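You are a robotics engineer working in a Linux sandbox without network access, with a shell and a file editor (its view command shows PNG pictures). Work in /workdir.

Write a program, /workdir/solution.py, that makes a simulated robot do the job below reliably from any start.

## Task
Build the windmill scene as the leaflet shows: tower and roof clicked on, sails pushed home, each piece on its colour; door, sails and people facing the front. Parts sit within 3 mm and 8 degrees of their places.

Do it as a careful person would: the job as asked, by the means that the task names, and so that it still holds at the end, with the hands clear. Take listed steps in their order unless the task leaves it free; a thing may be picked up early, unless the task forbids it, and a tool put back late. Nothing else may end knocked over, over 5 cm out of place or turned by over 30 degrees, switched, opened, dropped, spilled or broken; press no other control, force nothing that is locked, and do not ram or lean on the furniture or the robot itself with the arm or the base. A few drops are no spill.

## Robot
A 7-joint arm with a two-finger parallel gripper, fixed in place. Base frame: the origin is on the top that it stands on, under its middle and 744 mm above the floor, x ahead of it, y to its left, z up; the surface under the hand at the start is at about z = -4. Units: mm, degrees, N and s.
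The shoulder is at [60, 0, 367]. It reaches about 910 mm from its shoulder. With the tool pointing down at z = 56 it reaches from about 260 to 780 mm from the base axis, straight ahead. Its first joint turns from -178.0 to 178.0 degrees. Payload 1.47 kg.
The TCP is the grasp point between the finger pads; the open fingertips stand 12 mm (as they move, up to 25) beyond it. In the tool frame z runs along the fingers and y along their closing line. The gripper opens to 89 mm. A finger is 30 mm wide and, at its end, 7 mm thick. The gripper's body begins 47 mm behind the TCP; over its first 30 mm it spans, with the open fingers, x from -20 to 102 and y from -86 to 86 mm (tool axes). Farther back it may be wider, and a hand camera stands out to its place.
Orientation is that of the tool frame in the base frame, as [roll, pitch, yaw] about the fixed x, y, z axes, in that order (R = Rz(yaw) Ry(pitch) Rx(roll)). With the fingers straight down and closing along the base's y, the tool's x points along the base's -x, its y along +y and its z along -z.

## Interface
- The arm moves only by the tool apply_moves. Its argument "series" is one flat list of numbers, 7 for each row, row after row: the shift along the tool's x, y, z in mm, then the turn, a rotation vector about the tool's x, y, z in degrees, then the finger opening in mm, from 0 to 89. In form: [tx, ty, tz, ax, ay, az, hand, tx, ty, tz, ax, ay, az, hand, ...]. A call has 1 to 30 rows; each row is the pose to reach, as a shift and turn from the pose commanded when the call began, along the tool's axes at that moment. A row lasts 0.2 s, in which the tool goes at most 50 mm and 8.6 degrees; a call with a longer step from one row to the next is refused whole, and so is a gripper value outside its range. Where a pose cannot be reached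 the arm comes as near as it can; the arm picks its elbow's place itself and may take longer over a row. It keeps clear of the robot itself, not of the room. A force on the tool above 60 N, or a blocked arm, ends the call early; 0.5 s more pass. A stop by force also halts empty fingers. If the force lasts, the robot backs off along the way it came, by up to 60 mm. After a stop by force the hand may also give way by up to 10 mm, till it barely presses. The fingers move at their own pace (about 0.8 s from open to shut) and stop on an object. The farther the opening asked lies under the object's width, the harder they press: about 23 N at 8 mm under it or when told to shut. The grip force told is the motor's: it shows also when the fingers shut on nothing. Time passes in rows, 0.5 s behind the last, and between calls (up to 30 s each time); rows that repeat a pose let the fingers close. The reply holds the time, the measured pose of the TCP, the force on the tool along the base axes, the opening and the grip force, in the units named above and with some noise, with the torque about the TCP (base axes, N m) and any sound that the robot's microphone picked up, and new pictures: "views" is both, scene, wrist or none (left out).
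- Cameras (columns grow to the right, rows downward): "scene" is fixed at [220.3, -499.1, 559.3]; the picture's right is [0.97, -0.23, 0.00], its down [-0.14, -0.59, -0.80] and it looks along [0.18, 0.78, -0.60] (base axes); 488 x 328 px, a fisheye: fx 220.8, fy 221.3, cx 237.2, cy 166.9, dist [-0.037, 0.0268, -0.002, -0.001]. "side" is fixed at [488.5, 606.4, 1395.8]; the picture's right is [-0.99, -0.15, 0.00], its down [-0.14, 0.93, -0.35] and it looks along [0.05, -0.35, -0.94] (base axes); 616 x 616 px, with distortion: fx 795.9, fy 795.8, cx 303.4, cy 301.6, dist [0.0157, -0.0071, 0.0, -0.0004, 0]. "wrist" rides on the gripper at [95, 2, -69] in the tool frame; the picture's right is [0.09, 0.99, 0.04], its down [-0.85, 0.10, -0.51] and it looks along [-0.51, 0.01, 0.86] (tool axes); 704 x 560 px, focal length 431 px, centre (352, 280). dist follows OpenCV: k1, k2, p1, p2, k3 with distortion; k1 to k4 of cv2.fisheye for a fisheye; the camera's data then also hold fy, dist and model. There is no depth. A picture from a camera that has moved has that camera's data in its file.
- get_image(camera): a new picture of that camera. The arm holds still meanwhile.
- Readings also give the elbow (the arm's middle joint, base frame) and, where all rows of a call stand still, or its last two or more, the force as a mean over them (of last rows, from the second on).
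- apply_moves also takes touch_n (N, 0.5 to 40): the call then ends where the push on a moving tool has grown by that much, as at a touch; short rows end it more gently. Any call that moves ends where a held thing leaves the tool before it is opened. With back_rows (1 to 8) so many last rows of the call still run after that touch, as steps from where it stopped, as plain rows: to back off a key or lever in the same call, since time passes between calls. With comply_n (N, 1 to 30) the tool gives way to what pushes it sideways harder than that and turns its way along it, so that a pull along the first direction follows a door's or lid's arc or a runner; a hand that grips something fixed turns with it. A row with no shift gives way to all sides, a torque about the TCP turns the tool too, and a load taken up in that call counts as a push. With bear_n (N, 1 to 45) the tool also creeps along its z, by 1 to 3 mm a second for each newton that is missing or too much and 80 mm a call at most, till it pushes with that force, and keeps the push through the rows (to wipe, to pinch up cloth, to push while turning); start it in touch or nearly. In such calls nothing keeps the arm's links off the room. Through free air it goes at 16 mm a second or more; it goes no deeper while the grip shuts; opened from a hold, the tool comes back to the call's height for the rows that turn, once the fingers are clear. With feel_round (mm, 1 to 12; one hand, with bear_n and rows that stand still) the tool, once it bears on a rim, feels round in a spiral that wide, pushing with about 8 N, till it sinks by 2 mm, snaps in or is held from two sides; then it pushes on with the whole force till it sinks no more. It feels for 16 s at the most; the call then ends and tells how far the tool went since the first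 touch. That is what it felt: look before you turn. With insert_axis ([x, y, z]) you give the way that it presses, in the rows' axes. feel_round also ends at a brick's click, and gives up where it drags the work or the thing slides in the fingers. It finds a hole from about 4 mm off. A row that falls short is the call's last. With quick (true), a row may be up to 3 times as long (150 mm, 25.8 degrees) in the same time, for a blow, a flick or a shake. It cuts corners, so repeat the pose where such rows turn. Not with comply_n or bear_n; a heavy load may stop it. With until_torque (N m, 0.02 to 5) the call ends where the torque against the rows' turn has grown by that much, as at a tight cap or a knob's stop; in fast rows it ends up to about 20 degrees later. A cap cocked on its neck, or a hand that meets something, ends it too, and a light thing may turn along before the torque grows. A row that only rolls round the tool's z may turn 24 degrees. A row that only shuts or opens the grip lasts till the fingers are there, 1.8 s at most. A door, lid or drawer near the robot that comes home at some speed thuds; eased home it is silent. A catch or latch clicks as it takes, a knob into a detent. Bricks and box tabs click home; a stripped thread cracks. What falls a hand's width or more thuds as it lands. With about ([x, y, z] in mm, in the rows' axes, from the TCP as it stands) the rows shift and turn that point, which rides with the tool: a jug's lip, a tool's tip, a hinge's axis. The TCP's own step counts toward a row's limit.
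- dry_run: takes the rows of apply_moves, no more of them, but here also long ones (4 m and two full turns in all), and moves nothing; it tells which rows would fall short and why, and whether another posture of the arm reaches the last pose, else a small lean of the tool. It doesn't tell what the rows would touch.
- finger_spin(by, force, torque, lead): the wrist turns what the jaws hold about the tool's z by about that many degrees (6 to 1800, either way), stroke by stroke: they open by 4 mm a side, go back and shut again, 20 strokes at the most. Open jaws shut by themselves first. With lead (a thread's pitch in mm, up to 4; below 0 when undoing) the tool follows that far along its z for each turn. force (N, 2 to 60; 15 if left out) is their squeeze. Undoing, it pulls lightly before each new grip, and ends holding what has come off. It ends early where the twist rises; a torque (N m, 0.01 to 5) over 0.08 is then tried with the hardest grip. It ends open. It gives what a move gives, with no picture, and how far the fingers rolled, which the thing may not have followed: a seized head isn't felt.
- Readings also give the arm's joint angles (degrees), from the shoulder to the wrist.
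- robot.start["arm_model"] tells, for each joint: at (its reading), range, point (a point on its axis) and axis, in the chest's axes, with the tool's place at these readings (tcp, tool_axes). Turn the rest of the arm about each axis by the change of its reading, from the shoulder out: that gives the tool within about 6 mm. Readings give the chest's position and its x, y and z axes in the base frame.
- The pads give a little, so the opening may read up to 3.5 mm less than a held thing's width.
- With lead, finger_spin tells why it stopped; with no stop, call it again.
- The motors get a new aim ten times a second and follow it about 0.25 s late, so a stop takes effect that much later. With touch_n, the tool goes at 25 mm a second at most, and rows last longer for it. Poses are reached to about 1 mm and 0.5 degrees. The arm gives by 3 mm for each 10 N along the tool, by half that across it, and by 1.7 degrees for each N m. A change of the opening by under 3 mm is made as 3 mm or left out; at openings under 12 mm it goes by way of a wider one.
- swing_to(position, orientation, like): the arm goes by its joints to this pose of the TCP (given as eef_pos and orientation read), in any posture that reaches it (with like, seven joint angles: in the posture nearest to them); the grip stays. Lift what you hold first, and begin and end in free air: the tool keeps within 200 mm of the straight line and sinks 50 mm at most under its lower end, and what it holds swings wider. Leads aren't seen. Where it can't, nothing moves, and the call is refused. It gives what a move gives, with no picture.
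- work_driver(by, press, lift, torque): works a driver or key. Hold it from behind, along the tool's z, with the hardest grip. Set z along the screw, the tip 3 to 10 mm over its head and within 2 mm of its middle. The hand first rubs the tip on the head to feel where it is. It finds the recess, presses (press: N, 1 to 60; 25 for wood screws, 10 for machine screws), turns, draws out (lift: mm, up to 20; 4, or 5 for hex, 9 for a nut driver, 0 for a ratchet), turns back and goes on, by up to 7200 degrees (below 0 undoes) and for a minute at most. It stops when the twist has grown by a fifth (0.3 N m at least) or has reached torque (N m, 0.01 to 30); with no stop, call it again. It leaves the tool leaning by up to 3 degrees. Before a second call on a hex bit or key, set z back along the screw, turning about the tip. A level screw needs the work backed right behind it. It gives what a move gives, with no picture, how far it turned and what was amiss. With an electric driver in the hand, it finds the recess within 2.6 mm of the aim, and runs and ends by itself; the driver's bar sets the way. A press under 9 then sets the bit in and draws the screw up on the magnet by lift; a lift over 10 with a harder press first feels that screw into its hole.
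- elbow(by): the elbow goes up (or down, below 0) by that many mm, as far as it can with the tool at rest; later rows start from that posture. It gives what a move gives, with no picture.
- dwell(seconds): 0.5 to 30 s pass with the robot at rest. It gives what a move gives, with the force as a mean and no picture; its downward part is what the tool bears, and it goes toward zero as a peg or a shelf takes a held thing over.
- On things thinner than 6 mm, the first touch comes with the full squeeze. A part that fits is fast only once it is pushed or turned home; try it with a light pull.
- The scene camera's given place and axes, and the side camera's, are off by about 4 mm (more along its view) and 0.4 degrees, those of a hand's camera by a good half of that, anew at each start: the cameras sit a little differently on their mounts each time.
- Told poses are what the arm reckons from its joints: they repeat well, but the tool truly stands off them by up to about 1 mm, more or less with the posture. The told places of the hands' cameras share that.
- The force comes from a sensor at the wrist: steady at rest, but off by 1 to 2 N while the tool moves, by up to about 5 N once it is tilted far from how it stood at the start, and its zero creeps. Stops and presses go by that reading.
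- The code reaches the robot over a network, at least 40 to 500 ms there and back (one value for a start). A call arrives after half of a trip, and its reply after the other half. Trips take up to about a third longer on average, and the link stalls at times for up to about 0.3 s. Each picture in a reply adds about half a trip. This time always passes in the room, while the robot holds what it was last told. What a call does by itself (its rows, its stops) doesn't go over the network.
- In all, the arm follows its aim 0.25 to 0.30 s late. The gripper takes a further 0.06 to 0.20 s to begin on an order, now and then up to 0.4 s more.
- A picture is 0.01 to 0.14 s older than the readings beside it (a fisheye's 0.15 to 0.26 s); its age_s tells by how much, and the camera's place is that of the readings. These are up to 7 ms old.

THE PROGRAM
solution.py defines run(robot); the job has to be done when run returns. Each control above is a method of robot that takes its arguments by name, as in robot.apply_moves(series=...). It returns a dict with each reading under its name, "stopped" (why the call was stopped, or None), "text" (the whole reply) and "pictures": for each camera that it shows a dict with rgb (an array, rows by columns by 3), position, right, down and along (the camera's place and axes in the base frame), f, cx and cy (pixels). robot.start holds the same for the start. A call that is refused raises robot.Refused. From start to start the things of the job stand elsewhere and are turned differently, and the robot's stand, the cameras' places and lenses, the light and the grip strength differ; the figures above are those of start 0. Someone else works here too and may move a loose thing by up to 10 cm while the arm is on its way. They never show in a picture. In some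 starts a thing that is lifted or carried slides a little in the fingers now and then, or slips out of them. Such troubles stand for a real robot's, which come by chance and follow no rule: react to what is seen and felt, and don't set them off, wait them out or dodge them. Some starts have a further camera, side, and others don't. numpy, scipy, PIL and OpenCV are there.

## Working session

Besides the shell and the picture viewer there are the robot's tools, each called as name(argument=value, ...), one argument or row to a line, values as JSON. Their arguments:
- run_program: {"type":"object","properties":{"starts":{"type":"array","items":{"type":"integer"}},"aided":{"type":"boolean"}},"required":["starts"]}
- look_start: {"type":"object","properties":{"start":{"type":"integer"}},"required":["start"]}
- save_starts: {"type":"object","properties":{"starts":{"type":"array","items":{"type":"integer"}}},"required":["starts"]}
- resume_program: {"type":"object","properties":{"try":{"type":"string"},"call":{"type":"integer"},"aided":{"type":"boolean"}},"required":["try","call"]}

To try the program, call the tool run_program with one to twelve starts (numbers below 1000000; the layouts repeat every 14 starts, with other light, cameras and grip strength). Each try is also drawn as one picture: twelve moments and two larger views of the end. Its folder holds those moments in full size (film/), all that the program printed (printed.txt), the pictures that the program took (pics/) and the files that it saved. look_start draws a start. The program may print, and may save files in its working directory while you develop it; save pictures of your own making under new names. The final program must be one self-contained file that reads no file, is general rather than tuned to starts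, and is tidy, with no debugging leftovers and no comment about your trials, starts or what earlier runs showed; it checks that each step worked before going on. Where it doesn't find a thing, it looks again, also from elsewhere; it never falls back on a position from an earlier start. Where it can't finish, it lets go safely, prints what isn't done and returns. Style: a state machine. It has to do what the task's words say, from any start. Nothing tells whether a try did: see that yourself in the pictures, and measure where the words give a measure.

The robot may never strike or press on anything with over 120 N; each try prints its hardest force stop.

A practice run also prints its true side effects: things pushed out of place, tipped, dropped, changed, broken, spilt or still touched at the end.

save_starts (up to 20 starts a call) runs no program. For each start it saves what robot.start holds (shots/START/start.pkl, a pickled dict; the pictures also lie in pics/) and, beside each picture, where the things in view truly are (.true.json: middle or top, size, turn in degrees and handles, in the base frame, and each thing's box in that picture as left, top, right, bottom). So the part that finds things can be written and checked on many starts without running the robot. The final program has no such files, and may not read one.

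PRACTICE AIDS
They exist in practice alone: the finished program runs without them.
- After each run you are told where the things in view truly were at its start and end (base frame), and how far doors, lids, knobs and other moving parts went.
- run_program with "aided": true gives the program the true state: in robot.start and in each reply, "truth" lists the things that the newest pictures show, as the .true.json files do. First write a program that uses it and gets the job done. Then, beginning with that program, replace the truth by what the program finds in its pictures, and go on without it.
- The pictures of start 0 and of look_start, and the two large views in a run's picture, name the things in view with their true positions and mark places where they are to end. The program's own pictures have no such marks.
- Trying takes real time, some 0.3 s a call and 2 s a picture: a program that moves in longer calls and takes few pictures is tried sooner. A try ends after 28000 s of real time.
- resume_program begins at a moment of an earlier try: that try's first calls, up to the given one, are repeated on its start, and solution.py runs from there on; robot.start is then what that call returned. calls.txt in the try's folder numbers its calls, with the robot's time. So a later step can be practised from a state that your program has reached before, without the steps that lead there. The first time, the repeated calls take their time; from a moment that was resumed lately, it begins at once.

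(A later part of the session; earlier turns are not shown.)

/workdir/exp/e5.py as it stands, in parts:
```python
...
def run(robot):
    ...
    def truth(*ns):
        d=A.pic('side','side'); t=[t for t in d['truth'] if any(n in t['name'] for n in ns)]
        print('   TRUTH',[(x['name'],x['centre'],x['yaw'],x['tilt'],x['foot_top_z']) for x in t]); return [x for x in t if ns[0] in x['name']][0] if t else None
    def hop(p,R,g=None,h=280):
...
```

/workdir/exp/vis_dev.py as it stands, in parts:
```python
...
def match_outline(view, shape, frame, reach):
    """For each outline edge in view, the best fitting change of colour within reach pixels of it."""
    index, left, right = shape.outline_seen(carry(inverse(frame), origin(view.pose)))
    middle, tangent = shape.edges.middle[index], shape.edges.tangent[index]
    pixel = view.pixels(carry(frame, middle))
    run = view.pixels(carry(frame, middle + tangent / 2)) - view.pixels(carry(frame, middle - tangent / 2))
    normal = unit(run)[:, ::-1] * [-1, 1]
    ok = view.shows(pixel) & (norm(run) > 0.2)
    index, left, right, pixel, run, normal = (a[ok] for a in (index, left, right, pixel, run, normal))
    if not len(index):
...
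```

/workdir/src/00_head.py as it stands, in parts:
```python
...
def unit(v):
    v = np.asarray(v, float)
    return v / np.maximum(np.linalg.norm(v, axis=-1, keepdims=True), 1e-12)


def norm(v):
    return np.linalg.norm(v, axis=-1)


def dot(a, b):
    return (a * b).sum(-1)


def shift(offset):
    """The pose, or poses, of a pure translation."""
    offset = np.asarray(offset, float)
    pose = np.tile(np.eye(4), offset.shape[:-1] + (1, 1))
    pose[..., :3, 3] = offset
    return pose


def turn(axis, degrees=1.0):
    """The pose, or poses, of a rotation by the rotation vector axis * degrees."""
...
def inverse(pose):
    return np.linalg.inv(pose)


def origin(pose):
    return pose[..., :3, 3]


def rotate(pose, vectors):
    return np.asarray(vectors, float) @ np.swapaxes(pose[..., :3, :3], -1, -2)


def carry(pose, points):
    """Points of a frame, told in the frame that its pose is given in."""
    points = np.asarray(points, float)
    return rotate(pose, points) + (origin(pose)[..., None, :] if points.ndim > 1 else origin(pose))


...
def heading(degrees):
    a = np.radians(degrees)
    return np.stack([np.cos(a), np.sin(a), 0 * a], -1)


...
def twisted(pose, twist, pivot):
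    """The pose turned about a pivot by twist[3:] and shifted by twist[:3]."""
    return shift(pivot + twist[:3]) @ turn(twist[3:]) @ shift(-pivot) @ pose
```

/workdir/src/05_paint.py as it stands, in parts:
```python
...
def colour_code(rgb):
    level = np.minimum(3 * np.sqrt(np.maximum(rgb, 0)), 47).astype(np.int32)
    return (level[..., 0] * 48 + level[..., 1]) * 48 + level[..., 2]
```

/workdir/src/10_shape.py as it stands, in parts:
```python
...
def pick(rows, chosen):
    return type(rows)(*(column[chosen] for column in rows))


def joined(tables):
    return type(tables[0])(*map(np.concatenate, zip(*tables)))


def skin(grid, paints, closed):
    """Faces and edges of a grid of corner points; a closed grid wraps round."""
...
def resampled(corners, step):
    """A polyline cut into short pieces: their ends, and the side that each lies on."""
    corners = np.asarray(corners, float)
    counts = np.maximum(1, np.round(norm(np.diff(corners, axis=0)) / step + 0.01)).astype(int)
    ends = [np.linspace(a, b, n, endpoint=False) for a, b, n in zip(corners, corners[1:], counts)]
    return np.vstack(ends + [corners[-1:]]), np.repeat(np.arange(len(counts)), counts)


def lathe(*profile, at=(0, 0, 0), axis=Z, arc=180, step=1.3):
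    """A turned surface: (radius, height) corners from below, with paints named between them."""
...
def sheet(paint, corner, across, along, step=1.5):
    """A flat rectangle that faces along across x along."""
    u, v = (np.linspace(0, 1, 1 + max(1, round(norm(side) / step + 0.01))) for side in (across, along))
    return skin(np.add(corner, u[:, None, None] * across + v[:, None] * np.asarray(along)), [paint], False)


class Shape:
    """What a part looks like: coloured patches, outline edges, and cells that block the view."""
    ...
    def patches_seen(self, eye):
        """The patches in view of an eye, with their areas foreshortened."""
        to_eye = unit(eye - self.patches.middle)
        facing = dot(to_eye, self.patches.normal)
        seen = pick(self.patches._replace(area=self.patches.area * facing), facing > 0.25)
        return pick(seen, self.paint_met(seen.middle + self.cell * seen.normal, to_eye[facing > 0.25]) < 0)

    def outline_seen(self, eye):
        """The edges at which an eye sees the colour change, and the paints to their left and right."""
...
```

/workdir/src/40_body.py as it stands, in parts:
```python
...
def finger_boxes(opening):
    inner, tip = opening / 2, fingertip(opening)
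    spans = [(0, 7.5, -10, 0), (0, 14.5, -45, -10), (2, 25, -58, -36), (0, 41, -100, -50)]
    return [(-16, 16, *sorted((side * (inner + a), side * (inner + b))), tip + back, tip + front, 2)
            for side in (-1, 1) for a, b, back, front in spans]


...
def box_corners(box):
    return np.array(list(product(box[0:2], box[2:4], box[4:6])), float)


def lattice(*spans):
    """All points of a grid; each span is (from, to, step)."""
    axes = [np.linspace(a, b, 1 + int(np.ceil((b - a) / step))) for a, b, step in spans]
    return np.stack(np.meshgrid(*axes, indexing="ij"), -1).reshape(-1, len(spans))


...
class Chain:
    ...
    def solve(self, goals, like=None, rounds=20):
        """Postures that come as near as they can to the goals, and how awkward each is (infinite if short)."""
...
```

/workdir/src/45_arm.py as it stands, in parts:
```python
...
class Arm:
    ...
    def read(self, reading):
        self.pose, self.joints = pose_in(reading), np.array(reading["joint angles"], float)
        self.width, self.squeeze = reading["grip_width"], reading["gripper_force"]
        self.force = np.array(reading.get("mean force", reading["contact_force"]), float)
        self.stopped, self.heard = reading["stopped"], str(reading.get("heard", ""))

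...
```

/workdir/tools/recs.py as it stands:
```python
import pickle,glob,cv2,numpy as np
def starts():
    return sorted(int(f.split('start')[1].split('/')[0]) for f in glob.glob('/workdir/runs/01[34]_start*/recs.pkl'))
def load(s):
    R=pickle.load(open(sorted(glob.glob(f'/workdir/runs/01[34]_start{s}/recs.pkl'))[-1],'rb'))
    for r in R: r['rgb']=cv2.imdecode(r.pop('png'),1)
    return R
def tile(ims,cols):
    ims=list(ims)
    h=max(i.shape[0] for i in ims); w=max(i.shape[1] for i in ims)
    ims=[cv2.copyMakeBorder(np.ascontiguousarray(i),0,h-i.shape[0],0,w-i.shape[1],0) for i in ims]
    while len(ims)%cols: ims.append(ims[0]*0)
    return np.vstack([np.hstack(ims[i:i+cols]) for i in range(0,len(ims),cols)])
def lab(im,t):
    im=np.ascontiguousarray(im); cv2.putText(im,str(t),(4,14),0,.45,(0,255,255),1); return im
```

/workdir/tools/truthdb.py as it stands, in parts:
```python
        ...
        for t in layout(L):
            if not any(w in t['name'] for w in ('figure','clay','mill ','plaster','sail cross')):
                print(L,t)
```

View /workdir/tmp/a.png

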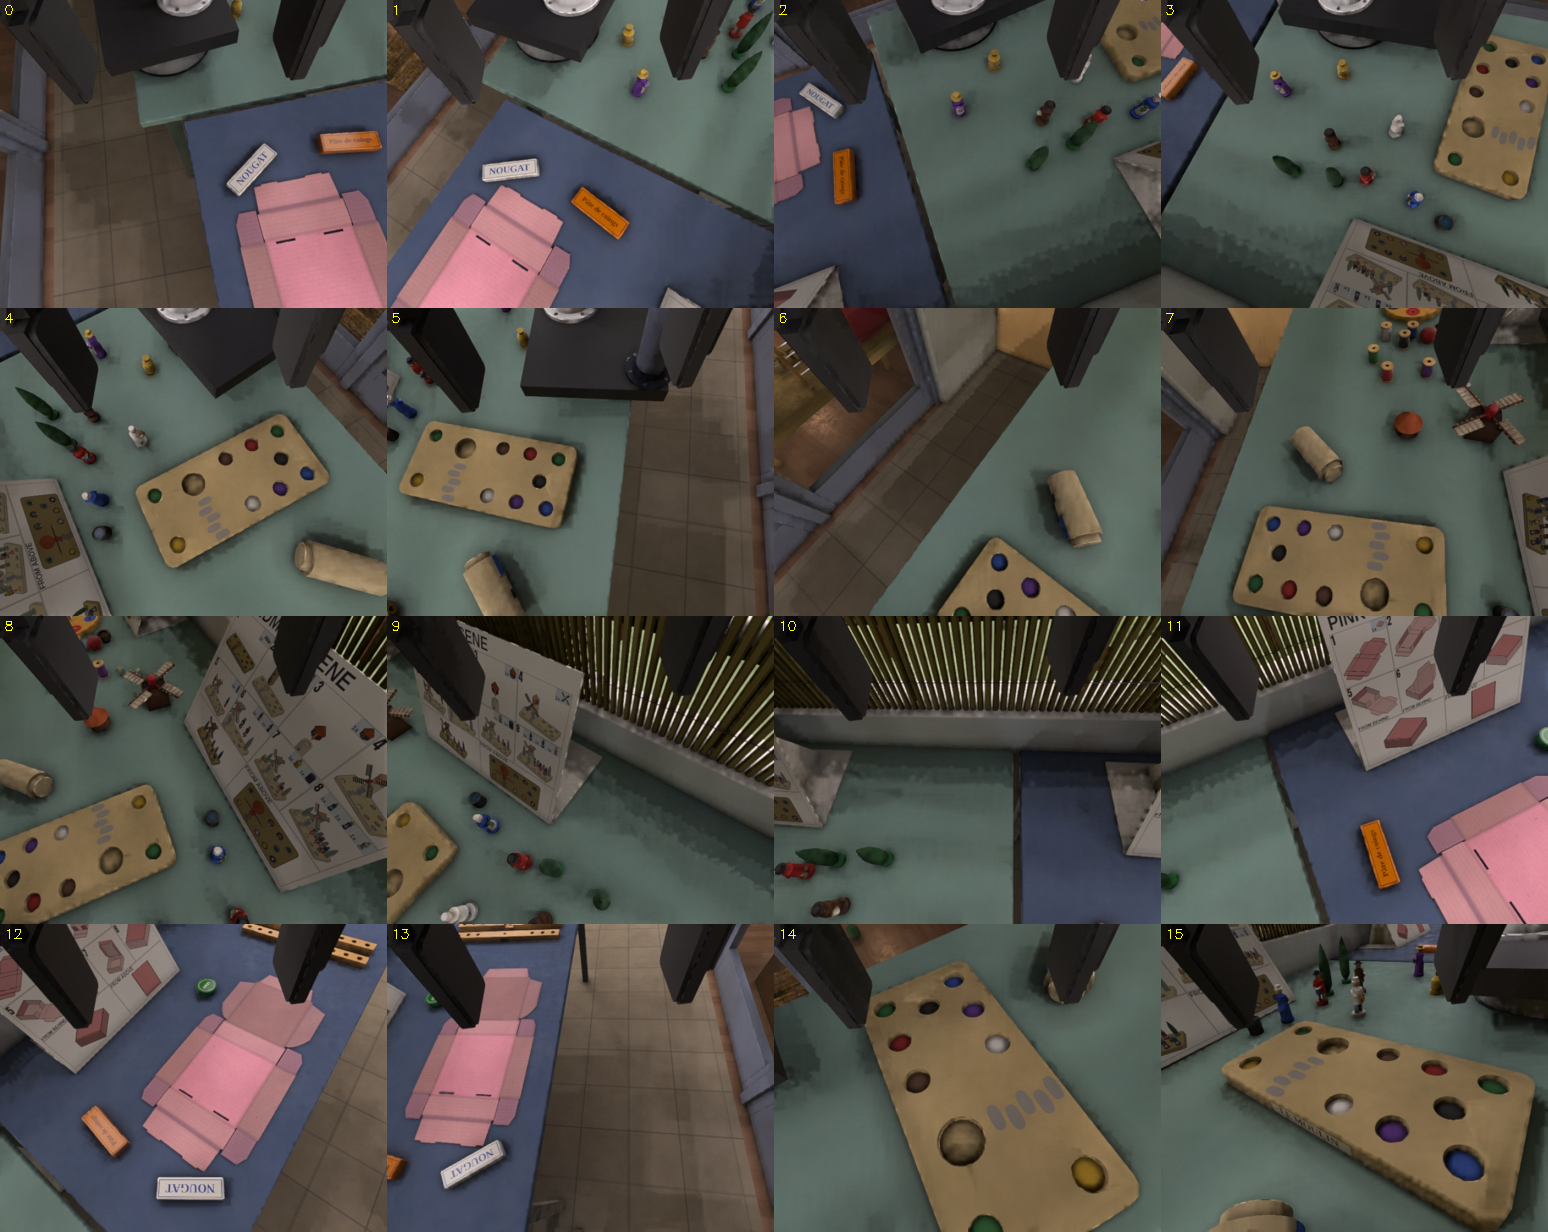

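```bash
cd /workdir; cat > src/15_kit.py <<'EOF'

# ---------------------------------------------------------------- the kit

HILL_TOP, SPOT_FLOOR, SOCKET_FLOOR = 14, 9.9, 6
SOCKET = (-36.5, 20.5)
SPOTS = {
    "left cypress": ((-80.9, 29.3), "green spot"), "right cypress": ((80.9, 29.3), "green spot"),
    "drummer": ((45.7, 29.3), "red"), "shepherd": ((10.5, 29.3), "brown"),
    "sack": ((-80.9, -29.3), "yellow"), "well": ((65.6, -1.1), "slate"),
    "water carrier": ((80.9, -29.3), "blue"), "lavender seller": ((45.7, -29.3), "purple"),
    "miller": ((10.5, -29.3), "white"),
}
BASE = ((0, 0), (7.5, 0), (8, 0.6), (8, 4.5), (7.4, 5))


def hill_skins():
    long, wide, corner = 90.7, 38.6, 9.3
    rim = [[x, y, 90 * i + a] for i, (x, y) in enumerate([(long, wide), (-long, wide), (-long, -wide), (long, -wide)])
           for a in range(0, 91, 15)] + [[long, wide, 360]]
    rim = resampled(np.multiply(rim, [1, 1, 0.1]), 2.5)[0]
    flank = np.array([(0, 0), (0, 3), (0, 6), (0, 9), (0, 13.8), (-0.2, HILL_TOP)])
    grid = (rim * [1, 1, 0])[:, None] + heading(10 * rim[:, 2])[:, None] * (corner + flank[:, :1]) + Z * flank[:, 1:]
    skins = [skin(grid, ["plaster"], True)]
    top, edges = sheet("plaster", (-95, -44, HILL_TOP), 190 * X, 88 * Y, step=0.8)
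    hollows = [(SOCKET, "hollow", 13.6, SOCKET_FLOOR)] + [(at, paint, 8.4, SPOT_FLOOR) for at, paint in SPOTS.values()]
    for at, paint, radius, floor in hollows:
        top = pick(top, norm(top.middle[:, :2] - at) > radius + 0.7)
        skins.append(lathe("plaster", (radius + 1, HILL_TOP), (radius, HILL_TOP), (radius, floor),
                           paint, (0, floor), at=(*at, 0)))
    return skins + [(top, pick(edges, slice(0)))]


def tower_skins():
    return [lathe("stone", (0, 0), (12.5, 0), (12.9, 0.8), (12.9, 7), (17, 7), (15.5, 73), (10.7, 73),
                  "hollow", (10.5, 65), (0, 65)),
            lathe("door", (17.2, 7.6), (16.8, 29.1), arc=20.8),
            lathe("black", (16.3, 45.7), (16.1, 54.8), arc=12.7)]


def roof_skins():
    return [lathe("timber", (0, 0), (9.6, 0), (10, 0.8), (10, 6), (15.7, 6.2), (15.8, 20.8),
                  "tile", (17.6, 21.1), (17.6, 21.5), (0.8, 40.6), (0, 41)),
            lathe("brass", (5, 0), (3.8, 0), "timber", (0, 0), at=(0, -15.9, 13.6), axis=-Y, step=0.8)]


def sails_skins():
    skins = [lathe("axle", (0, 0), (2.7, 0), (2.7, 22), "knob", (4.7, 22.1), (4.6, 26), (5.7, 26.3), (5.6, 39.5),
                   (2.6, 42), (0, 42))]
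    for angle in range(45, 360, 90):
        out, side = heading(angle), heading(angle + 90)
        skins += [rod("spar", 5 * out + 28.6 * Z, 48 * out + 28.6 * Z, 1.3),
                  sheet("cloth", 15 * out + 1.2 * side + 28.5 * Z, 33.2 * out, 11.8 * side)]
    return skins


def cypress_skins():
    return [lathe("green spot", *BASE, (2.4, 5), "timber", (2.4, 8),
                  "green", (4, 8), (7.2, 13.8), (7.8, 27.8), (6.8, 43.4), (3.5, 57.1), (0.6, 65.3), (0, 65.6))]


def sack_skins():
    return [lathe("yellow", *BASE, (7.5, 8), (7.5, 17.4), (3, 22.6), (4.7, 26.8), (0, 27))]


def well_skins():
    return [lathe("slate", *BASE[:3], (7.8, 17.1), (7.3, 17.4), (5.8, 17.5), (5.7, 15.9), "water", (0, 15.5))]


def figure_skins(coat, legs, hat, brim, *load):
    """A clay figure: a man, or without legs a woman, with a load in the hands."""
    skins = [lathe(coat, *BASE, (0, 5))]
    if legs:
        skins += [lathe(legs, (2.6, 5), (2.4, 15.4), at=(side * 3.1, 0, 0)) for side in (-1, 1)]
        skins += [lathe(coat, (0, 15.4), (6.7, 15.6), (6.2, 22), (6.1, 30.3), (3.2, 33.7))]
    else:
        skins += [lathe(coat, (6.9, 5), (6.8, 16), (5.5, 22), (5.7, 30.3), (3.2, 33.7)),
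                  lathe("linen", (7.2, 8.4), (7.1, 16), (6.3, 20.5), arc=43)]
    skins += [lathe("skin", (2.7, 33.4), (3.5, 35), (3.8, 38),
                    hat, (brim, 37.9), (brim, 38.7), (3.5, 38.8), (2.9, 42), (0, 42))]
    for side in (-1, 1):
        elbow, hand = (side * 5.9, -2.8, 24), (side * 3.4, -6.2, 23.3)
        skins += [rod(coat, (side * 5.3, 0, 29.5), elbow, 1.8), rod(coat, elbow, hand, 1.6),
                  lathe("skin", (0, -1.8), (1.6, -0.8), (1.6, 0.8), (0, 1.8), at=hand)]
    return skins + [lathe(*load, at=(0, -7.3, 0))]


FIGURES = {
    "drummer": ("red", "linen", "black", 5.5, "blue", (0, 15), (3, 16.2), (3.1, 21.5), "linen", (3.6, 22), (0, 22)),
    "shepherd": ("brown", "slate", "felt", 5.9, "white", (0, 18), (1.9, 19), (3.3, 22), (2.3, 24.5), (0, 25.4)),
    "water carrier": ("blue", None, "white", 4.1,
                      "jug", (0, 17), (1.7, 17.4), (3.1, 20.8), (1.4, 24.5), (1.9, 26.2), (0, 26.5)),
    "lavender seller": ("purple", None, "straw", 6.4,
                        "bread", (0, 16.5), (2.3, 18), (2.9, 22), "lilac", (3.2, 23.5), (3, 25.5), (0, 26.5)),
    "miller": ("white", "grey", "white", 3.9, "bread", (0, 17), (1.7, 18), (3, 21), (1.8, 25.5), (0, 26.6)),
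}
EOF
python - <<'EOF'
import sys; sys.path.insert(0,'/workdir/tools')
from recs import *
import time
for f in ('00_head','05_paint','10_shape','15_kit'): exec(open(f'/workdir/src/{f}.py').read())
for n,f,c in [('hill',hill_skins,.5),('hill',hill_skins,.8),('tower',tower_skins,.5),('sails',sails_skins,.5),('fig',lambda:figure_skins(*FIGURES['miller']),.5)]:
    t=time.time(); s=Shape(f(),c); print(n,time.time()-t,len(s.edges.middle),len(s.patches.middle),len(s.hull),s.cells.shape)
R=load(20); r=R[14]; print({k:r[k] for k in ('position','right','down','along','f','cx','cy','age_s','w')}); print(r['tool'])
import pickle
d=pickle.load(open('/workdir/shots/0/start.pkl','rb')); print({k:v for k,v in d.items() if k not in('pictures','text','arm_model')})
EOF
```

```text
hill 0.31656599044799805 13136 848 9400 (417, 208, 42)
hill 0.15241694450378418 13136 848 9400 (267, 136, 32)
tower 0.0165250301361084 14189 555 2412 (84, 85, 163)
sails 0.01127004623413086 6736 664 1115 (185, 185, 101)
fig 0.015614509582519531 4320 609 752 (48, 52, 101)
{'position': array([318. , 315.9, 241.7]), 'right': array([-0.5581, -0.8246,  0.0923]), 'down': array([-0.7207,  0.537 ,  0.4385]), 'along': array([-0.4111,  0.1781, -0.894 ]), 'f': 412.6, 'cx': 352.0, 'cy': 280.0, 'age_s': 0.027, 'w': 88.8}
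[[ 8.65918564e-01 -5.00022980e-01  1.27302509e-02  2.41300000e+02]
 [-4.99938316e-01 -8.66010378e-01 -9.36514540e-03  3.55100000e+02]
 [ 1.57073173e-02  1.74511305e-03 -9.99875110e-01  1.75700000e+02]
 [ 0.00000000e+00  0.00000000e+00  0.00000000e+00  1.00000000e+00]]
{'stopped': None, 'time_s': 0.0, 'eef_pos': [359.6, 337.5, 337.2], 'orientation': [-179.9, 0.0, -180.0], 'contact_force': [0.0, 0.0, 0.0], 'moment': [0.0, 0.0, 0.0], 'grip_width': 88.8, 'gripper_force': 0.1, 'joint angles': [42.1, -3.8, 6.2, 119.5, 0.4, 64.3, -131.9], 'elbow': [79.9, 25.9, 663.1], 'chest position': [0.1, 0.0, 366.9], 'chest axes': [[1.0, -0.0005, 0.0], [0.0005, 1.0, 0.0], [0.0, 0.0, 1.0]]}
```

```bash
cd /workdir; cat > src/20_view.py <<'EOF'

# ---------------------------------------------------------------- pictures

Matches = namedtuple("Matches", "point pixel normal length merit")
Fit = namedtuple("Fit", "numbers doubt support")


def camera_pose(picture):
    pose = shift(picture["position"])
    pose[:3, :3] = Rotation.from_matrix(np.stack([picture[k] for k in ("right", "down", "along")], 1)).as_matrix()
    return pose


class View:
    """One picture of the wrist camera.  Its methods take points in the camera's frame."""

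    def __init__(self, camera, picture, opening):
        self.camera, self.told, self.rgb = camera, camera_pose(picture), picture["rgb"]
        self.focal, self.centre = picture["f"], np.array([picture["cx"], picture["cy"]]) - 0.5
        self.tool = self.told @ inverse(camera.mount)
        self.clear = np.pad(np.ones(np.subtract(self.rgb.shape[:2], 6), np.uint8), 3)
        for box in finger_boxes(opening):
            self.cover(carry(inverse(self.pose) @ self.tool, box_corners(np.add(box[:6], [-1, 1] * 3))))

    @property
    def pose(self):
        return self.told @ self.camera.fix

    def pixels(self, points):
        return self.centre + self.focal * points[..., :2] / np.maximum(points[..., 2:], 1)

    def cover(self, points):
        """Marks the outline of a convex thing as telling nothing about what is looked for."""
        cv2.fillConvexPoly(self.clear, cv2.convexHull(np.int32(np.round(self.pixels(points)))), 0)

    def at(self, image, pixels):
        """An image's values at these pixels; beyond its border, those of the border."""
        rows, columns = self.clear.shape
        return image[np.clip(pixels[..., 1] + 0.5, 0, rows - 1).astype(int),
                     np.clip(pixels[..., 0] + 0.5, 0, columns - 1).astype(int)]

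    def match_outline(self, shape, frame, reach):
        """For each outline edge in view, the best fitting change of colour within reach pixels of it."""
        index, left, right = shape.outline_seen(origin(inverse(frame)))
        point, tangent = shape.edges.middle[index], shape.edges.tangent[index]
        pixel = self.pixels(carry(frame, point))
        run = self.pixels(carry(frame, point + tangent / 2)) - self.pixels(carry(frame, point - tangent / 2))
        shown = (self.at(self.clear, pixel) > 0) & (norm(run) > 0.1)
        point, left, right, pixel, run = (a[shown] for a in (point, left, right, pixel, run))
        normal, length = unit(run)[:, ::-1] * [-1, 1], np.minimum(norm(run), 4)
        if not len(point):
            return Matches(point, pixel, normal, length, length)
        steps = np.arange(-reach - 2, reach + 2.1, 0.5)
        line = pixel[:, None] + steps[:, None] * normal[:, None]
        colour = np.mean([cv2.remap(self.rgb, np.float32(line + k * unit(run)[:, None]), None, cv2.INTER_LINEAR)
                          for k in (-1, 0, 1)], 0, np.float32) * np.float32(self.camera.gain)
        change = colour[:, 5:-1] - colour[:, 1:-5]
        grey = change.mean(2, keepdims=True)
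        slope = norm(0.6 * grey + 1.5 * (change - grey))
        before, here, after = slope[:, :-2], slope[:, 1:-1], slope[:, 2:]
        contrast = here / (colour[:, 4:-4].mean(2) + 25)
        code, agreement = colour_code(colour), 0
        for paint, own, other in ((left, code[:, :-8], code[:, 8:]), (right, code[:, 8:], code[:, :-8])):
            agreement = agreement + LIKENESS[paint[:, None], own] * (1 - 0.8 * LIKENESS[paint[:, None], other])
        agreement /= ((left >= 0).astype(int) + (right >= 0))[:, None]
        merit = (here >= before) * (here > after) * contrast ** 2 / (contrast ** 2 + 0.12 ** 2) * np.sqrt(0.02 + agreement)
        row, best = np.arange(len(point)), (merit * np.exp(-0.5 * (steps[4:-4] / reach) ** 2)).argmax(1)
        before, here, after = before[row, best], here[row, best], after[row, best]
        fine = np.clip(0.25 * (after - before) / np.maximum(2 * here - before - after, 1e-6), -0.25, 0.25)
        return Matches(point, pixel + (steps[4:-4][best] + fine)[:, None] * normal, normal, length, merit[row, best])


def fit_outline(shape, views, frames_for, spread, reaches):
    """Finds the numbers for which frames_for(numbers), the shape's frames in the cameras, suit the pictures.

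    The numbers are expected within their spread of zero, but clear pictures overrule that.
    """
    spread = np.asarray(spread, float)
    numbers = np.zeros(len(spread))
    for reach in reaches:
        frames = frames_for(numbers)
        slopes = np.array([(frames_for(numbers + step) - frames) / 1e-4 for step in 1e-4 * np.eye(len(spread))])
        matches = [view.match_outline(shape, frame, reach) for view, frame in zip(views, frames)]
        rows, misses = [], []
        for view, frame, slope, match in zip(views, frames, slopes.swapaxes(0, 1), matches):
            local = carry(frame, match.point)
            pull = np.c_[match.normal, -dot(match.normal, local[:, :2]) / local[:, 2]] * view.focal / local[:, 2:]
            rows.append(dot(carry(slope, match.point), pull).T)
            misses.append(dot(match.pixel - view.pixels(local), match.normal))
        rows, misses, match = np.vstack(rows), np.concatenate(misses), joined(matches)
        step = 0 * numbers
        for tolerance in np.maximum(reach / np.arange(2, 8), 0.5):
            trust = match.length * match.merit / (1 + ((misses - rows @ step) / tolerance) ** 2)
            prior = 4 / (spread ** 2 + (numbers + step) ** 2 / 4)
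            information = (rows.T * trust) @ rows + np.diag(prior)
            step = np.linalg.solve(information, (rows.T * trust) @ misses - prior * numbers)
        numbers = numbers + step
    support = match.length * match.merit @ np.exp(-0.5 * (misses - rows @ step) ** 2) / (match.length.sum() + 20)
    return Fit(numbers, 2 * np.sqrt(np.diag(inverse(information))), support)
EOF
cat > tools/dev.py <<'EOF'
import sys,time,pickle,glob,os
sys.path.insert(0,'/workdir/tools')
from recs import *
for _f in sorted(glob.glob('/workdir/src/*.py')): exec(compile(open(_f).read(),_f,'exec'))
np.set_printoptions(suppress=True,precision=2,linewidth=200)
def overlay(v,shape,frame,half=None,size=256,draw=True):
    idx,l,r=shape.outline_seen(origin(inverse(frame))); px=v.pixels(carry(frame,shape.edges.middle[idx]))
    c=(px.max(0)+px.min(0))/2; h=half or (px.max(0)-px.min(0)).max()/2+8; k=size/(2*h)
    A=np.array([[k,0,-k*(c[0]-h)],[0,k,-k*(c[1]-h)]])
    im=cv2.warpAffine((255*np.clip((v.rgb*v.camera.gain)[:,:,::-1]/255,0,1)**.7).astype(np.uint8),A,(size,size),flags=cv2.INTER_CUBIC)
    if draw:
        for p in (px@A[:,:2].T+A[:,2])[v.at(v.clear,px)>0]: cv2.circle(im,(int(p[0]*8),int(p[1]*8)),4,(0,255,255),-1,cv2.LINE_AA,3)
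    return np.ascontiguousarray(im[::-1,::-1])
def truths(R):
    T=[]
    for r in R:
        for t in r['truth'] or []:
            if 'centre' not in t: continue
            same=[i for i,u in enumerate(T) if u['name']==t['name'] and (norm(np.subtract(u['centre'],t['centre']))<22 or any(w in t['name'] for w in ('figure','mill ','sail c','sack','well','hill')))]
            if same: T[same[0]]=t
            else: T.append(t)
    return T
def kind_of(name):
    for k in ('hill','tower','roof','cypress','sack','well','miller','shepherd','drummer','lavender seller','water carrier'):
        if k in name and any(w in name for w in('figure','mill ','clay','plaster')): return k
    if name=='sail cross': return 'sails'
EOF
cat > tools/truefit.py <<'EOF'
from dev import *
SH={'hill':Shape(hill_skins()),'tower':Shape(tower_skins()),'roof':Shape(roof_skins()),'sails':Shape(sails_skins()),'cypress':Shape(cypress_skins()),'sack':Shape(sack_skins()),'well':Shape(well_skins())}
SH.update({k:Shape(figure_skins(*v)) for k,v in FIGURES.items()})
class Cam: pass
OUT={}
for s in starts():
    R=load(s); cam=Cam(); cam.mount=inverse(R[0]['tool'])@camera_pose(R[0]); cam.fix=np.eye(4); cam.gain=np.ones(3)
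    V=[View(cam,r,r['w']) for r in R]; T=truths(R)
    h=[t for t in T if 'hill' in t['name']][0]; sc=h['size'][0]/200; z=h['foot_top_z'][0]
    grid=lattice((200,500,10),(-150,300,10),(z,z,1)); cols=[]
    for v in V[:6]:
        px=v.pixels(carry(inverse(v.pose),grid)); cols.append(v.at(v.rgb,px)[v.at(v.clear,px)>0])
    cols=np.vstack(cols).astype(float); cols=cols[(cols[:,1]>(cols[:,0]+cols[:,2])/2*1.08)]; tc=np.median(cols,0); cam.gain=np.array([80,102,92])/tc
    H0=shift([*h['centre'][:2],z])@turn(Z,h['yaw'])
    hv=[v for v,r in zip(V,R) if r['tag'] in('survey','hill') and v.at(v.clear,v.pixels(carry(inverse(v.pose)@H0,SH['hill'].hull*sc))).mean()>.3]
    told=np.array([v.told for v in hv])
    def un(p): return shift(p[:3])@H0@turn(Z,p[3])@np.diag([sc+p[4]/100]*3+[1]),shift(p[5:8])@turn(p[8:])
    t0=time.time(); f=fit_outline(SH['hill'],hv,lambda p:inverse(told@un(p)[1])@un(p)[0],[9,9,9,9,9,2,2,3,.3,.3,.3],[10,5,3,2])
    H,cam.fix=un(f.numbers); sc+=f.numbers[4]/100
    print(s,tc,len(hv),f.numbers,f.doubt[[2,5,6,7,8]],'%.2f %.1fs'%(f.support,time.time()-t0))
    objs=[('hill',H,[V.index(v) for v in hv])]; line=''
    for t in T:
        k=kind_of(t['name'])
        if k in(None,'hill'): continue
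        c=np.array(t['centre']); S=np.diag([sc]*3+[1])
        vs=[v for v,r in zip(V,R) if r['tag']==t['name'] and norm(v.pixels(carry(inverse(v.pose),c))-v.centre)<25]
        if not vs or (k=='sails' and t['tilt']>5): continue
        told2=inverse(np.array([v.pose for v in vs]))
        if k=='tower': P0s=[shift(c)@turn(Z,t['yaw'])@turn(Y,90)@turn(Z,a)@shift(-36.5*sc*Z) for a in range(0,360,30)]
        elif k=='sails': P0s=[shift([*c[:2],t['foot_top_z'][0]])@turn(Z,t['yaw']+a) for a in (0,45)]
        else: P0s=[shift([*c[:2],H[2,3]])@turn(Z,t['yaw'])@shift(Y*1.9*(k in FIGURES))]
        best=None
        for P0 in P0s:
            mid=carry(P0,36.5*sc*Z*(k=='tower'))
            f=fit_outline(SH[k],vs,lambda p:told2@twisted(P0,p,mid)@S,[5,5,5,5,5,5] if k in('tower','sails') else [5,5,.3,.2,.2,5],[6,3,2])
            if best is None or f.support>best[0].support: best=f,twisted(P0,f.numbers,mid)@S
        f,P=best; line+=' %s(%.1f %.1f %.0f|%.2f)'%(k[:4],norm(f.numbers[:2]),f.numbers[2],f.numbers[5],f.support)
        objs.append((k,P,[i for i,v in enumerate(V) if v in vs or i<14]))
    print('   ',line)
    OUT[s]=dict(fix=cam.fix,mount=cam.mount,gain=cam.gain,sc=sc,objs=objs)
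pickle.dump(OUT,open('/workdir/tmp/truefit.pkl','wb'))
EOF
cd tools; python truefit.py
```

```text
14 [103. 128. 130.] 10 [-0.35  0.57  0.45  0.57 -0.63  0.34  2.73 -2.16  0.12  0.1  -0.24] [0.12 0.07 0.15 0.13 0.02] 0.64 0.6s
     sail(1.7 0.6 -0|0.52) cypr(1.4 0.7 -0|0.66) cypr(1.5 0.7 -1|0.63) shep(0.9 0.7 -1|0.59) drum(1.0 1.1 1|0.60) well(0.8 0.7 -2|0.68) sack(1.0 0.8 1|0.52) mill(1.0 0.8 1|0.49) lave(1.3 1.1 1|0.61) wate(0.4 0.9 -1|0.58) towe(1.0 0.3 0|0.60) roof(1.0 1.0 1|0.71)
15 [ 95. 106.  92.] 12 [-0.47 -0.45 -0.04 -0.4  -0.42 -1.05  2.65 -1.53  0.3   0.07 -0.09] [0.1  0.06 0.1  0.13 0.01] 0.66 0.7s
     sail(0.2 0.1 0|0.54) cypr(0.2 0.4 -0|0.78) cypr(0.5 0.4 1|0.75) shep(0.4 0.5 1|0.62) drum(0.6 0.7 -1|0.63) well(0.6 0.4 0|0.73) sack(0.7 0.7 -1|0.55) mill(0.6 0.1 -0|0.28) lave(0.6 0.7 -1|0.67) wate(1.1 1.3 1|0.63) towe(0.4 0.1 -0|0.68) roof(0.5 0.5 -0|0.74)
16 [80. 94. 90.] 8 [ 0.46  0.54  0.18  0.03 -0.48  1.68 -0.09 -3.53 -0.09 -0.29  0.09] [0.11 0.08 0.13 0.14 0.02] 0.59 0.5s
     sail(1.2 2.8 0|0.48) cypr(0.7 -0.0 -1|0.71) cypr(0.8 0.2 -1|0.76) shep(1.2 0.6 -0|0.57) drum(1.6 0.5 -0|0.51) well(1.3 0.3 0|0.60) sack(0.2 0.5 0|0.56) mill(0.8 0.4 -2|0.43) lave(0.7 0.6 -0|0.60) wate(0.5 0.3 -2|0.55) towe(0.4 1.2 -0|0.64) roof(1.2 0.8 0|0.65)
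17 [ 82. 107. 105.] 9 [-0.73 -0.52  0.28 -0.36 -0.5  -1.03 -0.22  0.35 -0.2  -0.03  0.21] [0.1  0.07 0.11 0.13 0.02] 0.59 0.5s
     cypr(0.3 0.5 0|0.71) cypr(0.8 0.6 -1|0.65) shep(0.3 0.7 1|0.60) drum(0.3 0.9 -0|0.56) well(0.9 0.7 -0|0.62) sack(0.6 0.8 -1|0.57) mill(0.8 0.9 2|0.54) lave(0.6 0.9 0|0.57) wate(0.5 0.9 -0|0.58) towe(0.4 0.2 0|0.66) roof(0.8 0.8 -0|0.71)
18 [ 86. 103.  93.] 14 [-0.01  0.38 -1.31  0.22 -0.49  0.75 -1.05  1.1   0.09  0.07  0.23] [0.12 0.07 0.1  0.13 0.01] 0.57 0.8s
     sail(0.3 -0.1 -1|0.41) cypr(0.5 0.2 -1|0.61) cypr(0.6 0.4 1|0.57) shep(0.4 0.3 0|0.48) drum(0.4 0.5 -1|0.55) well(0.3 0.4 1|0.64) sack(0.2 0.6 0|0.48) mill(0.2 0.9 0|0.43) lave(1.1 0.4 1|0.36) wate(0.2 0.6 1|0.56) towe(0.4 -1.1 -1|0.53) roof(0.6 -0.7 -1|0.67)
19 [81. 99. 88.] 10 [-0.76  0.57  0.13  0.06 -0.55  0.5  -1.51 -0.65 -0.12 -0.01  0.23] [0.18 0.06 0.15 0.17 0.01] 0.67 0.6s
     sail(0.9 0.2 0|0.53) cypr(0.4 0.8 -1|0.75) cypr(0.3 0.7 0|0.70) shep(0.1 0.7 0|0.66) drum(0.9 0.5 1|0.63) well(0.9 0.6 -1|0.81) sack(1.2 0.1 -0|0.30) mill(0.5 0.8 -0|0.40) lave(0.6 0.7 1|0.70) wate(0.5 0.8 0|0.66) towe(0.3 0.7 0|0.65) roof(1.0 0.6 -0|0.61)
20 [82. 96. 89.] 10 [-0.71 -0.35 -0.54 -0.41 -0.32 -0.2   1.34 -1.63 -0.1  -0.22 -0.05] [0.11 0.06 0.1  0.13 0.01] 0.63 0.6s
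     sail(1.4 -0.2 0|0.43) cypr(1.0 0.5 -0|0.68) cypr(0.8 0.3 -0|0.64) shep(0.4 0.5 0|0.58) drum(0.9 0.7 0|0.54) well(1.0 0.3 0|0.56) sack(0.6 1.2 2|0.63) mill(0.6 0.8 1|0.57) lave(0.5 0.8 0|0.61) wate(0.5 0.4 -0|0.61) towe(0.9 0.3 -0|0.68) roof(0.4 0.2 -1|0.67)
21 [ 87. 102.  99.] 11 [ 0.11 -0.76 -0.51  0.22 -0.42 -0.83 -0.83  2.35  0.15 -0.2  -0.08] [0.15 0.06 0.14 0.14 0.01] 0.62 0.6s
     sail(1.1 1.0 0|0.42) cypr(0.6 0.9 -0|0.64) cypr(0.6 0.7 -0|0.65) shep(0.8 1.1 -0|0.60) drum(0.4 1.0 -1|0.54) well(0.9 0.9 -1|0.63) sack(0.3 1.0 -1|0.57) mill(0.9 1.1 -1|0.48) lave(0.4 0.9 0|0.58) wate(0.6 1.1 -1|0.57) towe(0.8 0.5 0|0.60) roof(0.1 0.9 1|0.68)
22 [ 92. 121. 118.] 12 [-0.25  0.11  0.25  0.28 -0.1  -1.27 -0.21 -0.95  0.06  0.18 -0.09] [0.12 0.05 0.1  0.12 0.01] 0.63 0.7s
     cypr(0.5 0.4 1|0.72) cypr(0.3 0.3 -1|0.69) shep(0.4 0.3 -1|0.57) drum(0.3 0.4 -0|0.55) well(0.5 0.5 -1|0.59) sack(0.4 0.3 -1|0.57) mill(0.8 0.2 -0|0.50) lave(0.2 0.7 1|0.54) wate(0.5 0.6 -0|0.60) towe(0.3 0.3 0|0.62) roof(0.1 0.6 1|0.69)
23 [69.5 74.  52.5] 12 [ 0.67  0.24 -0.76  0.16 -0.8   0.67 -0.6  -4.43  0.1   0.05 -0.17] [0.11 0.07 0.09 0.13 0.01] 0.51 0.7s
     sail(0.5 0.5 0|0.38) cypr(0.0 0.7 1|0.62) cypr(0.5 0.1 0|0.65) shep(0.5 0.8 0|0.45) drum(0.7 0.7 -1|0.53) well(0.5 0.5 -2|0.62) sack(0.6 0.5 0|0.30) mill(0.4 0.3 0|0.29) lave(0.3 0.9 -0|0.58) wate(0.5 0.8 1|0.43) towe(0.4 -0.1 0|0.45) roof(0.5 0.3 1|0.56)
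24 [102. 121. 119.] 11 [ 0.13 -0.48 -0.2  -0.46 -0.54  1.7   0.16 -5.9  -0.13  0.17  0.07] [0.11 0.07 0.09 0.12 0.01] 0.60 0.6s
     sail(0.4 0.6 -0|0.45) cypr(0.4 0.5 0|0.67) cypr(0.3 0.5 -0|0.66) shep(0.7 0.8 -0|0.61) drum(0.4 0.6 -0|0.33) well(0.4 0.7 -1|0.66) sack(0.6 1.0 2|0.54) mill(0.6 0.9 -1|0.52) lave(0.9 0.6 0|0.33) wate(0.5 0.9 -0|0.59) towe(0.3 -1.4 -0|0.02) roof(0.7 0.6 1|0.76)
25 [110. 124. 117.] 12 [ 0.45  0.26 -0.12  0.16 -0.22  0.34 -0.94  0.39  0.21  0.13  0.08] [0.13 0.05 0.11 0.13 0.01] 0.61 0.7s
     cypr(0.5 0.6 -2|0.74) cypr(0.6 0.5 -1|0.79) shep(0.4 0.7 0|0.57) drum(0.6 0.8 1|0.49) well(0.6 0.7 -1|0.63) sack(0.6 0.6 -0|0.55) mill(0.5 0.9 1|0.23) lave(0.8 1.0 0|0.57) wate(0.4 0.9 -0|0.61) towe(0.8 0.6 0|0.66) roof(0.5 0.6 -0|0.61)
26 [109. 138. 123.] 10 [-0.05  0.6  -0.83 -0.4  -0.84  0.57 -0.26  0.94  0.28  0.08 -0.13] [0.08 0.07 0.07 0.12 0.01] 0.65 0.6s
     sail(0.3 0.3 -0|0.49) cypr(0.4 1.3 2|0.62) cypr(0.7 1.1 -1|0.70) shep(0.9 0.7 1|0.57) drum(0.5 0.9 1|0.64) well(0.9 0.8 -1|0.72) sack(0.8 0.9 -0|0.58) mill(1.0 1.1 0|0.45) lave(0.2 1.1 1|0.60) wate(0.5 1.3 0|0.62) towe(0.1 0.3 -0|0.61) roof(0.2 1.4 4|0.72)
27 [72. 88. 78.] 10 [ 0.66 -0.24  0.17  0.34 -0.23 -0.72 -1.65 -0.17 -0.    0.05 -0.04] [0.1  0.06 0.08 0.12 0.01] 0.66 0.6s
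     sail(0.6 1.0 -0|0.39) cypr(0.4 0.5 0|0.68) cypr(0.2 0.6 -4|0.67) shep(0.3 0.2 -0|0.57) drum(1.0 0.9 -1|0.59) well(0.8 0.3 0|0.70) sack(0.2 0.4 1|0.57) mill(0.5 0.5 1|0.60) lave(0.6 0.7 0|0.64) wate(0.2 0.6 -0|0.64) towe(0.8 0.5 -0|0.57) roof(0.6 0.4 1|0.73)
30 [ 93. 107. 101.] 12 [-0.59 -1.17 -0.23 -0.16 -0.52  1.36  0.67 -0.78  0.08  0.09  0.05] [0.12 0.06 0.1  0.14 0.01] 0.63 0.7s
     sail(0.4 3.0 0|0.45) cypr(0.3 0.7 -0|0.69) cypr(0.2 0.5 1|0.68) shep(0.6 0.4 0|0.33) drum(1.0 1.0 -0|0.63) well(0.8 0.6 -2|0.64) sack(0.2 0.6 1|0.57) mill(0.5 0.7 0|0.52) lave(0.5 0.7 0|0.58) wate(0.3 0.6 -1|0.64) towe(1.1 0.6 -0|0.61) roof(1.3 0.8 -2|0.66)
31 [133. 153. 142.] 12 [ 0.39  0.02  0.49 -0.25 -0.14 -1.2  -1.85  2.58 -0.17 -0.09  0.17] [0.1  0.06 0.07 0.12 0.01] 0.62 0.7s
     cypr(0.5 0.2 -2|0.66) cypr(0.4 0.6 -1|0.61) shep(0.9 0.6 -1|0.58) drum(0.8 0.8 -0|0.61) well(0.4 0.6 0|0.62) sack(0.2 0.6 0|0.55) mill(0.5 0.7 0|0.47) lave(0.6 0.6 -1|0.63) wate(0.3 0.4 -0|0.59) towe(0.3 0.6 -0|0.66) roof(0.7 1.0 1|0.68)
```

```bash
cd /workdir; cat >> tools/dev.py <<'EOF'
class Cam: pass
def shapes():
    SH={'hill':Shape(hill_skins()),'tower':Shape(tower_skins()),'roof':Shape(roof_skins()),'sails':Shape(sails_skins()),'cypress':Shape(cypress_skins()),'sack':Shape(sack_skins()),'well':Shape(well_skins())}
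    SH.update({k:Shape(figure_skins(*v)) for k,v in FIGURES.items()}); return SH
EOF
cat > tools/colsamp.py <<'EOF'
from dev import *
SH=shapes(); F=pickle.load(open('/workdir/tmp/truefit.pkl','rb')); S=[]
for s in starts():
    R=load(s); cam=Cam(); cam.__dict__.update(F[s]); V=[View(cam,r,r['w']) for r in R]; z=F[s]['objs'][0][1][2,3]
    hull=cv2.convexHull(np.float32([origin(P)[:2] for k,P,_ in F[s]['objs']]))
    grid=lattice((-200,900,10),(-600,800,10),(z,z,1)); grid=grid[[cv2.pointPolygonTest(hull,(float(g[0]),float(g[1])),True)>-30 for g in grid]]
    line=[]
    for i,v in enumerate(V):
        px=v.pixels(carry(inverse(v.pose),grid)); c=v.at(v.rgb,px)[v.at(v.clear,px)>0]
        if len(c)>100: S.append((s,i,'table','table',c[::3],np.tile(Z,(len(c[::3]),1)))); line.append(np.median(c*cam.gain,0))
    line=np.array(line); print(s,'G',line[:,1].astype(int),'\n   R/G',(100*line[:,0]/line[:,1]).astype(int))
    for k,P,vs in F[s]['objs']:
        for i in vs:
            v=V[i]; fr=inverse(v.pose)@P; p=SH[k].patches_seen(origin(inverse(fr))); px=v.pixels(carry(fr,p.middle)); ok=v.at(v.clear,px)>0
            if ok.mean()<.5: continue
            for pa in np.unique(p.paint[ok]):
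                m=ok&(p.paint==pa); S.append((s,i,k,list(COLOURS)[pa],v.at(v.rgb,px)[m],unit(rotate(P,p.normal[m]))))
pickle.dump(S,open('/workdir/tmp/colsamp.pkl','wb'))
EOF
cd tools; python colsamp.py
```

```text
14 G [ 98  86  98  94 102  95  87  95  98  92  89  90  93  90  92 102 101  94  76  90  90  90 107 110  88  97 104  87 109  87 108  99  92 107  94  94  99  96  92  94  87] 
   R/G [78 77 78 81 83 83 83 83 80 86 82 79 82 94 89 91 88 79 81 78 82 86 78 84 93 79 81 80 81 80 78 80 81 83 86 80 82 86 83 81 94]
15 G [ 96 104  91 102 102  97  98  96  97  98  86  83 101  99 103  96  91  79  77  92  96  97  99 101  86  97  83  90  97  89 100 102  81  93  93  94  92  98  99  88  85] 
   R/G [74 75 74 76 76 80 80 80 79 77 76 76 78 83 78 85 94 75 75 76 76 77 74 77 77 76 74 75 78 78 76 75 79 77 73 77 75 79 79 81 84]
16 G [115 103 112 103 100  97  96 110 101 100  99 110  99  97  61  88 103 109 113 103  93 104  90 109 100 100 117 100  99 104 106  98 109  96  87  97 103 104] 
   R/G [79 78 78 80 80 89 81 79 77 86 84 87 97 86 80 84 78 81 81 77 77 80 77 78 77 82 79 79 78 82 81 77 78 82 79 82 82 82]
17 G [ 89  89  87  94 106 109  98  96  98 102  92  89  97  91 102  81  81 102  95  85  88  88  85  83  91  96  83  83  81 100  94  99  89 107  97 109  98 100  83] 
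   R/G [ 78  79  77  80  80  78  78  78  78  83  79  77  88  83  89 105  88  80  79  81  77  79  81  81  77  80  82  87  81  78  79  77  78  76  79  80  82  79  77]
18 G [ 91 102  99 102 104  98 120  97 109 106  95  91  97 102 113 105 104  97  99  95  98  80  98  95 107  87 101  98  84  81  88  87  91  90  83  99 114 108 111 100 111] 
   R/G [ 79  80  78  79  79  80  79  79  79  83  80  78  80  83  87 100  95  80  79  79  79  80  83  81  84  82  85  86  80  83  88  86  82  79  83  80  80  81  79  79  80]
19 G [ 88 102 102 108  92  98  93 113 102 106 100 102 108 105 100  92 117  94 100 114 109 107  94 106  93 108 110  89 106 107 104  91  98  94 108 102 110 100  95] 
   R/G [ 79  80  80  80  79  79  82  81  80  78  85  81  81 102 103  80  79  80  80  78  79  80  83  79  84  79  79  79  80  79  79  80  82  82  79  83  79  80  81]
20 G [105 115  90 103 111 116 112 100  95  94  94 107 106  98 113 115  90  96 106  88  94  94 100 102  81  95  93  90  99 106 103 103  96  98  94  92 112 107 103  93] 
   R/G [ 79  80  78  79  79  80  79  80  79  79  78  82  80  79 100  96  81  79  79  84  84  79  79  82  83  80  80  79  79  79  79  82  80  78  80  84  79  80  79  79]
21 G [ 96 108  98  96 104 101 107 102  94  92  97 115 112  98 111 112  89 100 107  96  87  98  91 106 100 103  89  96  96  87  85  89 103  98  97  97  92  82  99  98] 
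   R/G [ 79  79  80  79  80  80  83  80  80  79  79  82  81  82 105 110  81  80  79  79  81  82  79  79  80  81  81  80  79  85  82  81  80  79  79  78  84  94  86  83]
22 G [101  94 105  96 101  98  96  95  96  91 103 112  97  90  96  91  89  91  93 102 102  89  90  85  86  70  95  81  91  97  96  86  91  91  88  93 115  98  96] 
   R/G [ 76  76  77  81  85  83  76  92  91  88  77  76  88  83  84  95 101  77  76  77  78  76  80  80  78  78  81  84  77  80  88  79  75  80  86  84  80  81  83]
23 G [129 136 129 128 126 119 110 129 141 126 130 137 136 148 147 133 108  79 133 113 108 129 118 129 126 130 122 140 128 128 124 123 117 122 132 133 132 121 119] 
   R/G [ 73  75  75  74  74  73  76  76  77  74  73  75  75  76 101  84  84  82  75  74  72  75  77  74  76  74  74  74  74  76  75  74  73  76  74  80  75  78  76]
24 G [ 93  85  88  91  90  91  92  96  79  91  82  90  93  80  83  96  81  76  76  90  96  89  96  78  89  91  91  75  79 101  95  88  91  89  80  89  93  96  98] 
   R/G [ 79  85  87  88  92  84  90  91  93  83  97  94  98 103 107  82  82  90  82  79  89  89  81  85  80  82  81  88  81  80  91  88  80  84  87  86  98  86  80]
25 G [108 102  97  93  93  97  95 100  88  92 101  95  96  94  88  92  84  94  94  87  92  90  84  81  93  88  96  91 103  87  83  86  86  87  88  87  85  83] 
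   R/G [78 78 80 81 81 83 98 84 82 79 77 83 82 81 88 88 80 83 79 83 81 79 78 82 80 78 78 79 79 78 79 83 82 80 88 86 79 84]
26 G [ 96  97  93  93 100 100 105  92  83  87  99  94 104  94  99  95  83  83  93  87  89  78  84 111  99  91  90  91  90  99 103  91  93  88  96  99  93  94  94] 
   R/G [78 78 80 81 81 83 82 80 79 76 84 82 85 98 88 76 77 80 78 78 81 80 77 77 79 78 78 78 80 79 78 79 82 90 82 82 78 81 89]
27 G [106 102  95 104 113 105  83  98 100  86  86 102 112 115  99 107  46  68  92  96  88  85  86 100  98  83  92  96  91  92  95 113  93  89  84  93 118 120 103  74] 
   R/G [ 78  79  79  80  83  86  99  89  87  80  80  96  84  92 108  94 117  95  79  84  83  83  79  84  85  79  82  99  83  79  78  82  86  84  80  84  78  83  91  89]
30 G [102 104  97 109  94 102 104 102 107  98  99 100  96 106 116 107  70  85 102  91  87  96  86  95  84  92  87  87 101 116  98  92  88  99  88  89  89 102  98 113] 
   R/G [79 79 79 79 80 78 80 81 80 79 78 80 80 79 97 82 80 83 78 79 79 78 79 78 79 79 79 80 80 79 78 81 83 79 79 82 80 87 82 79]
31 G [ 93  96  95 102 114 104 117 113  94  95 100 102  98  91 103 100  98  90  90  91  88  83 105  94  86  92  98 102  97 110  94 106 100 112  99  90 109] 
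   R/G [ 80  81  81  81  80  78  85  85  83  79  87  82  88 102  89  78  85  85  79  79  82  83  78  80  86  89  81  79  80  78  79  78  78  82  83  88  80]
```

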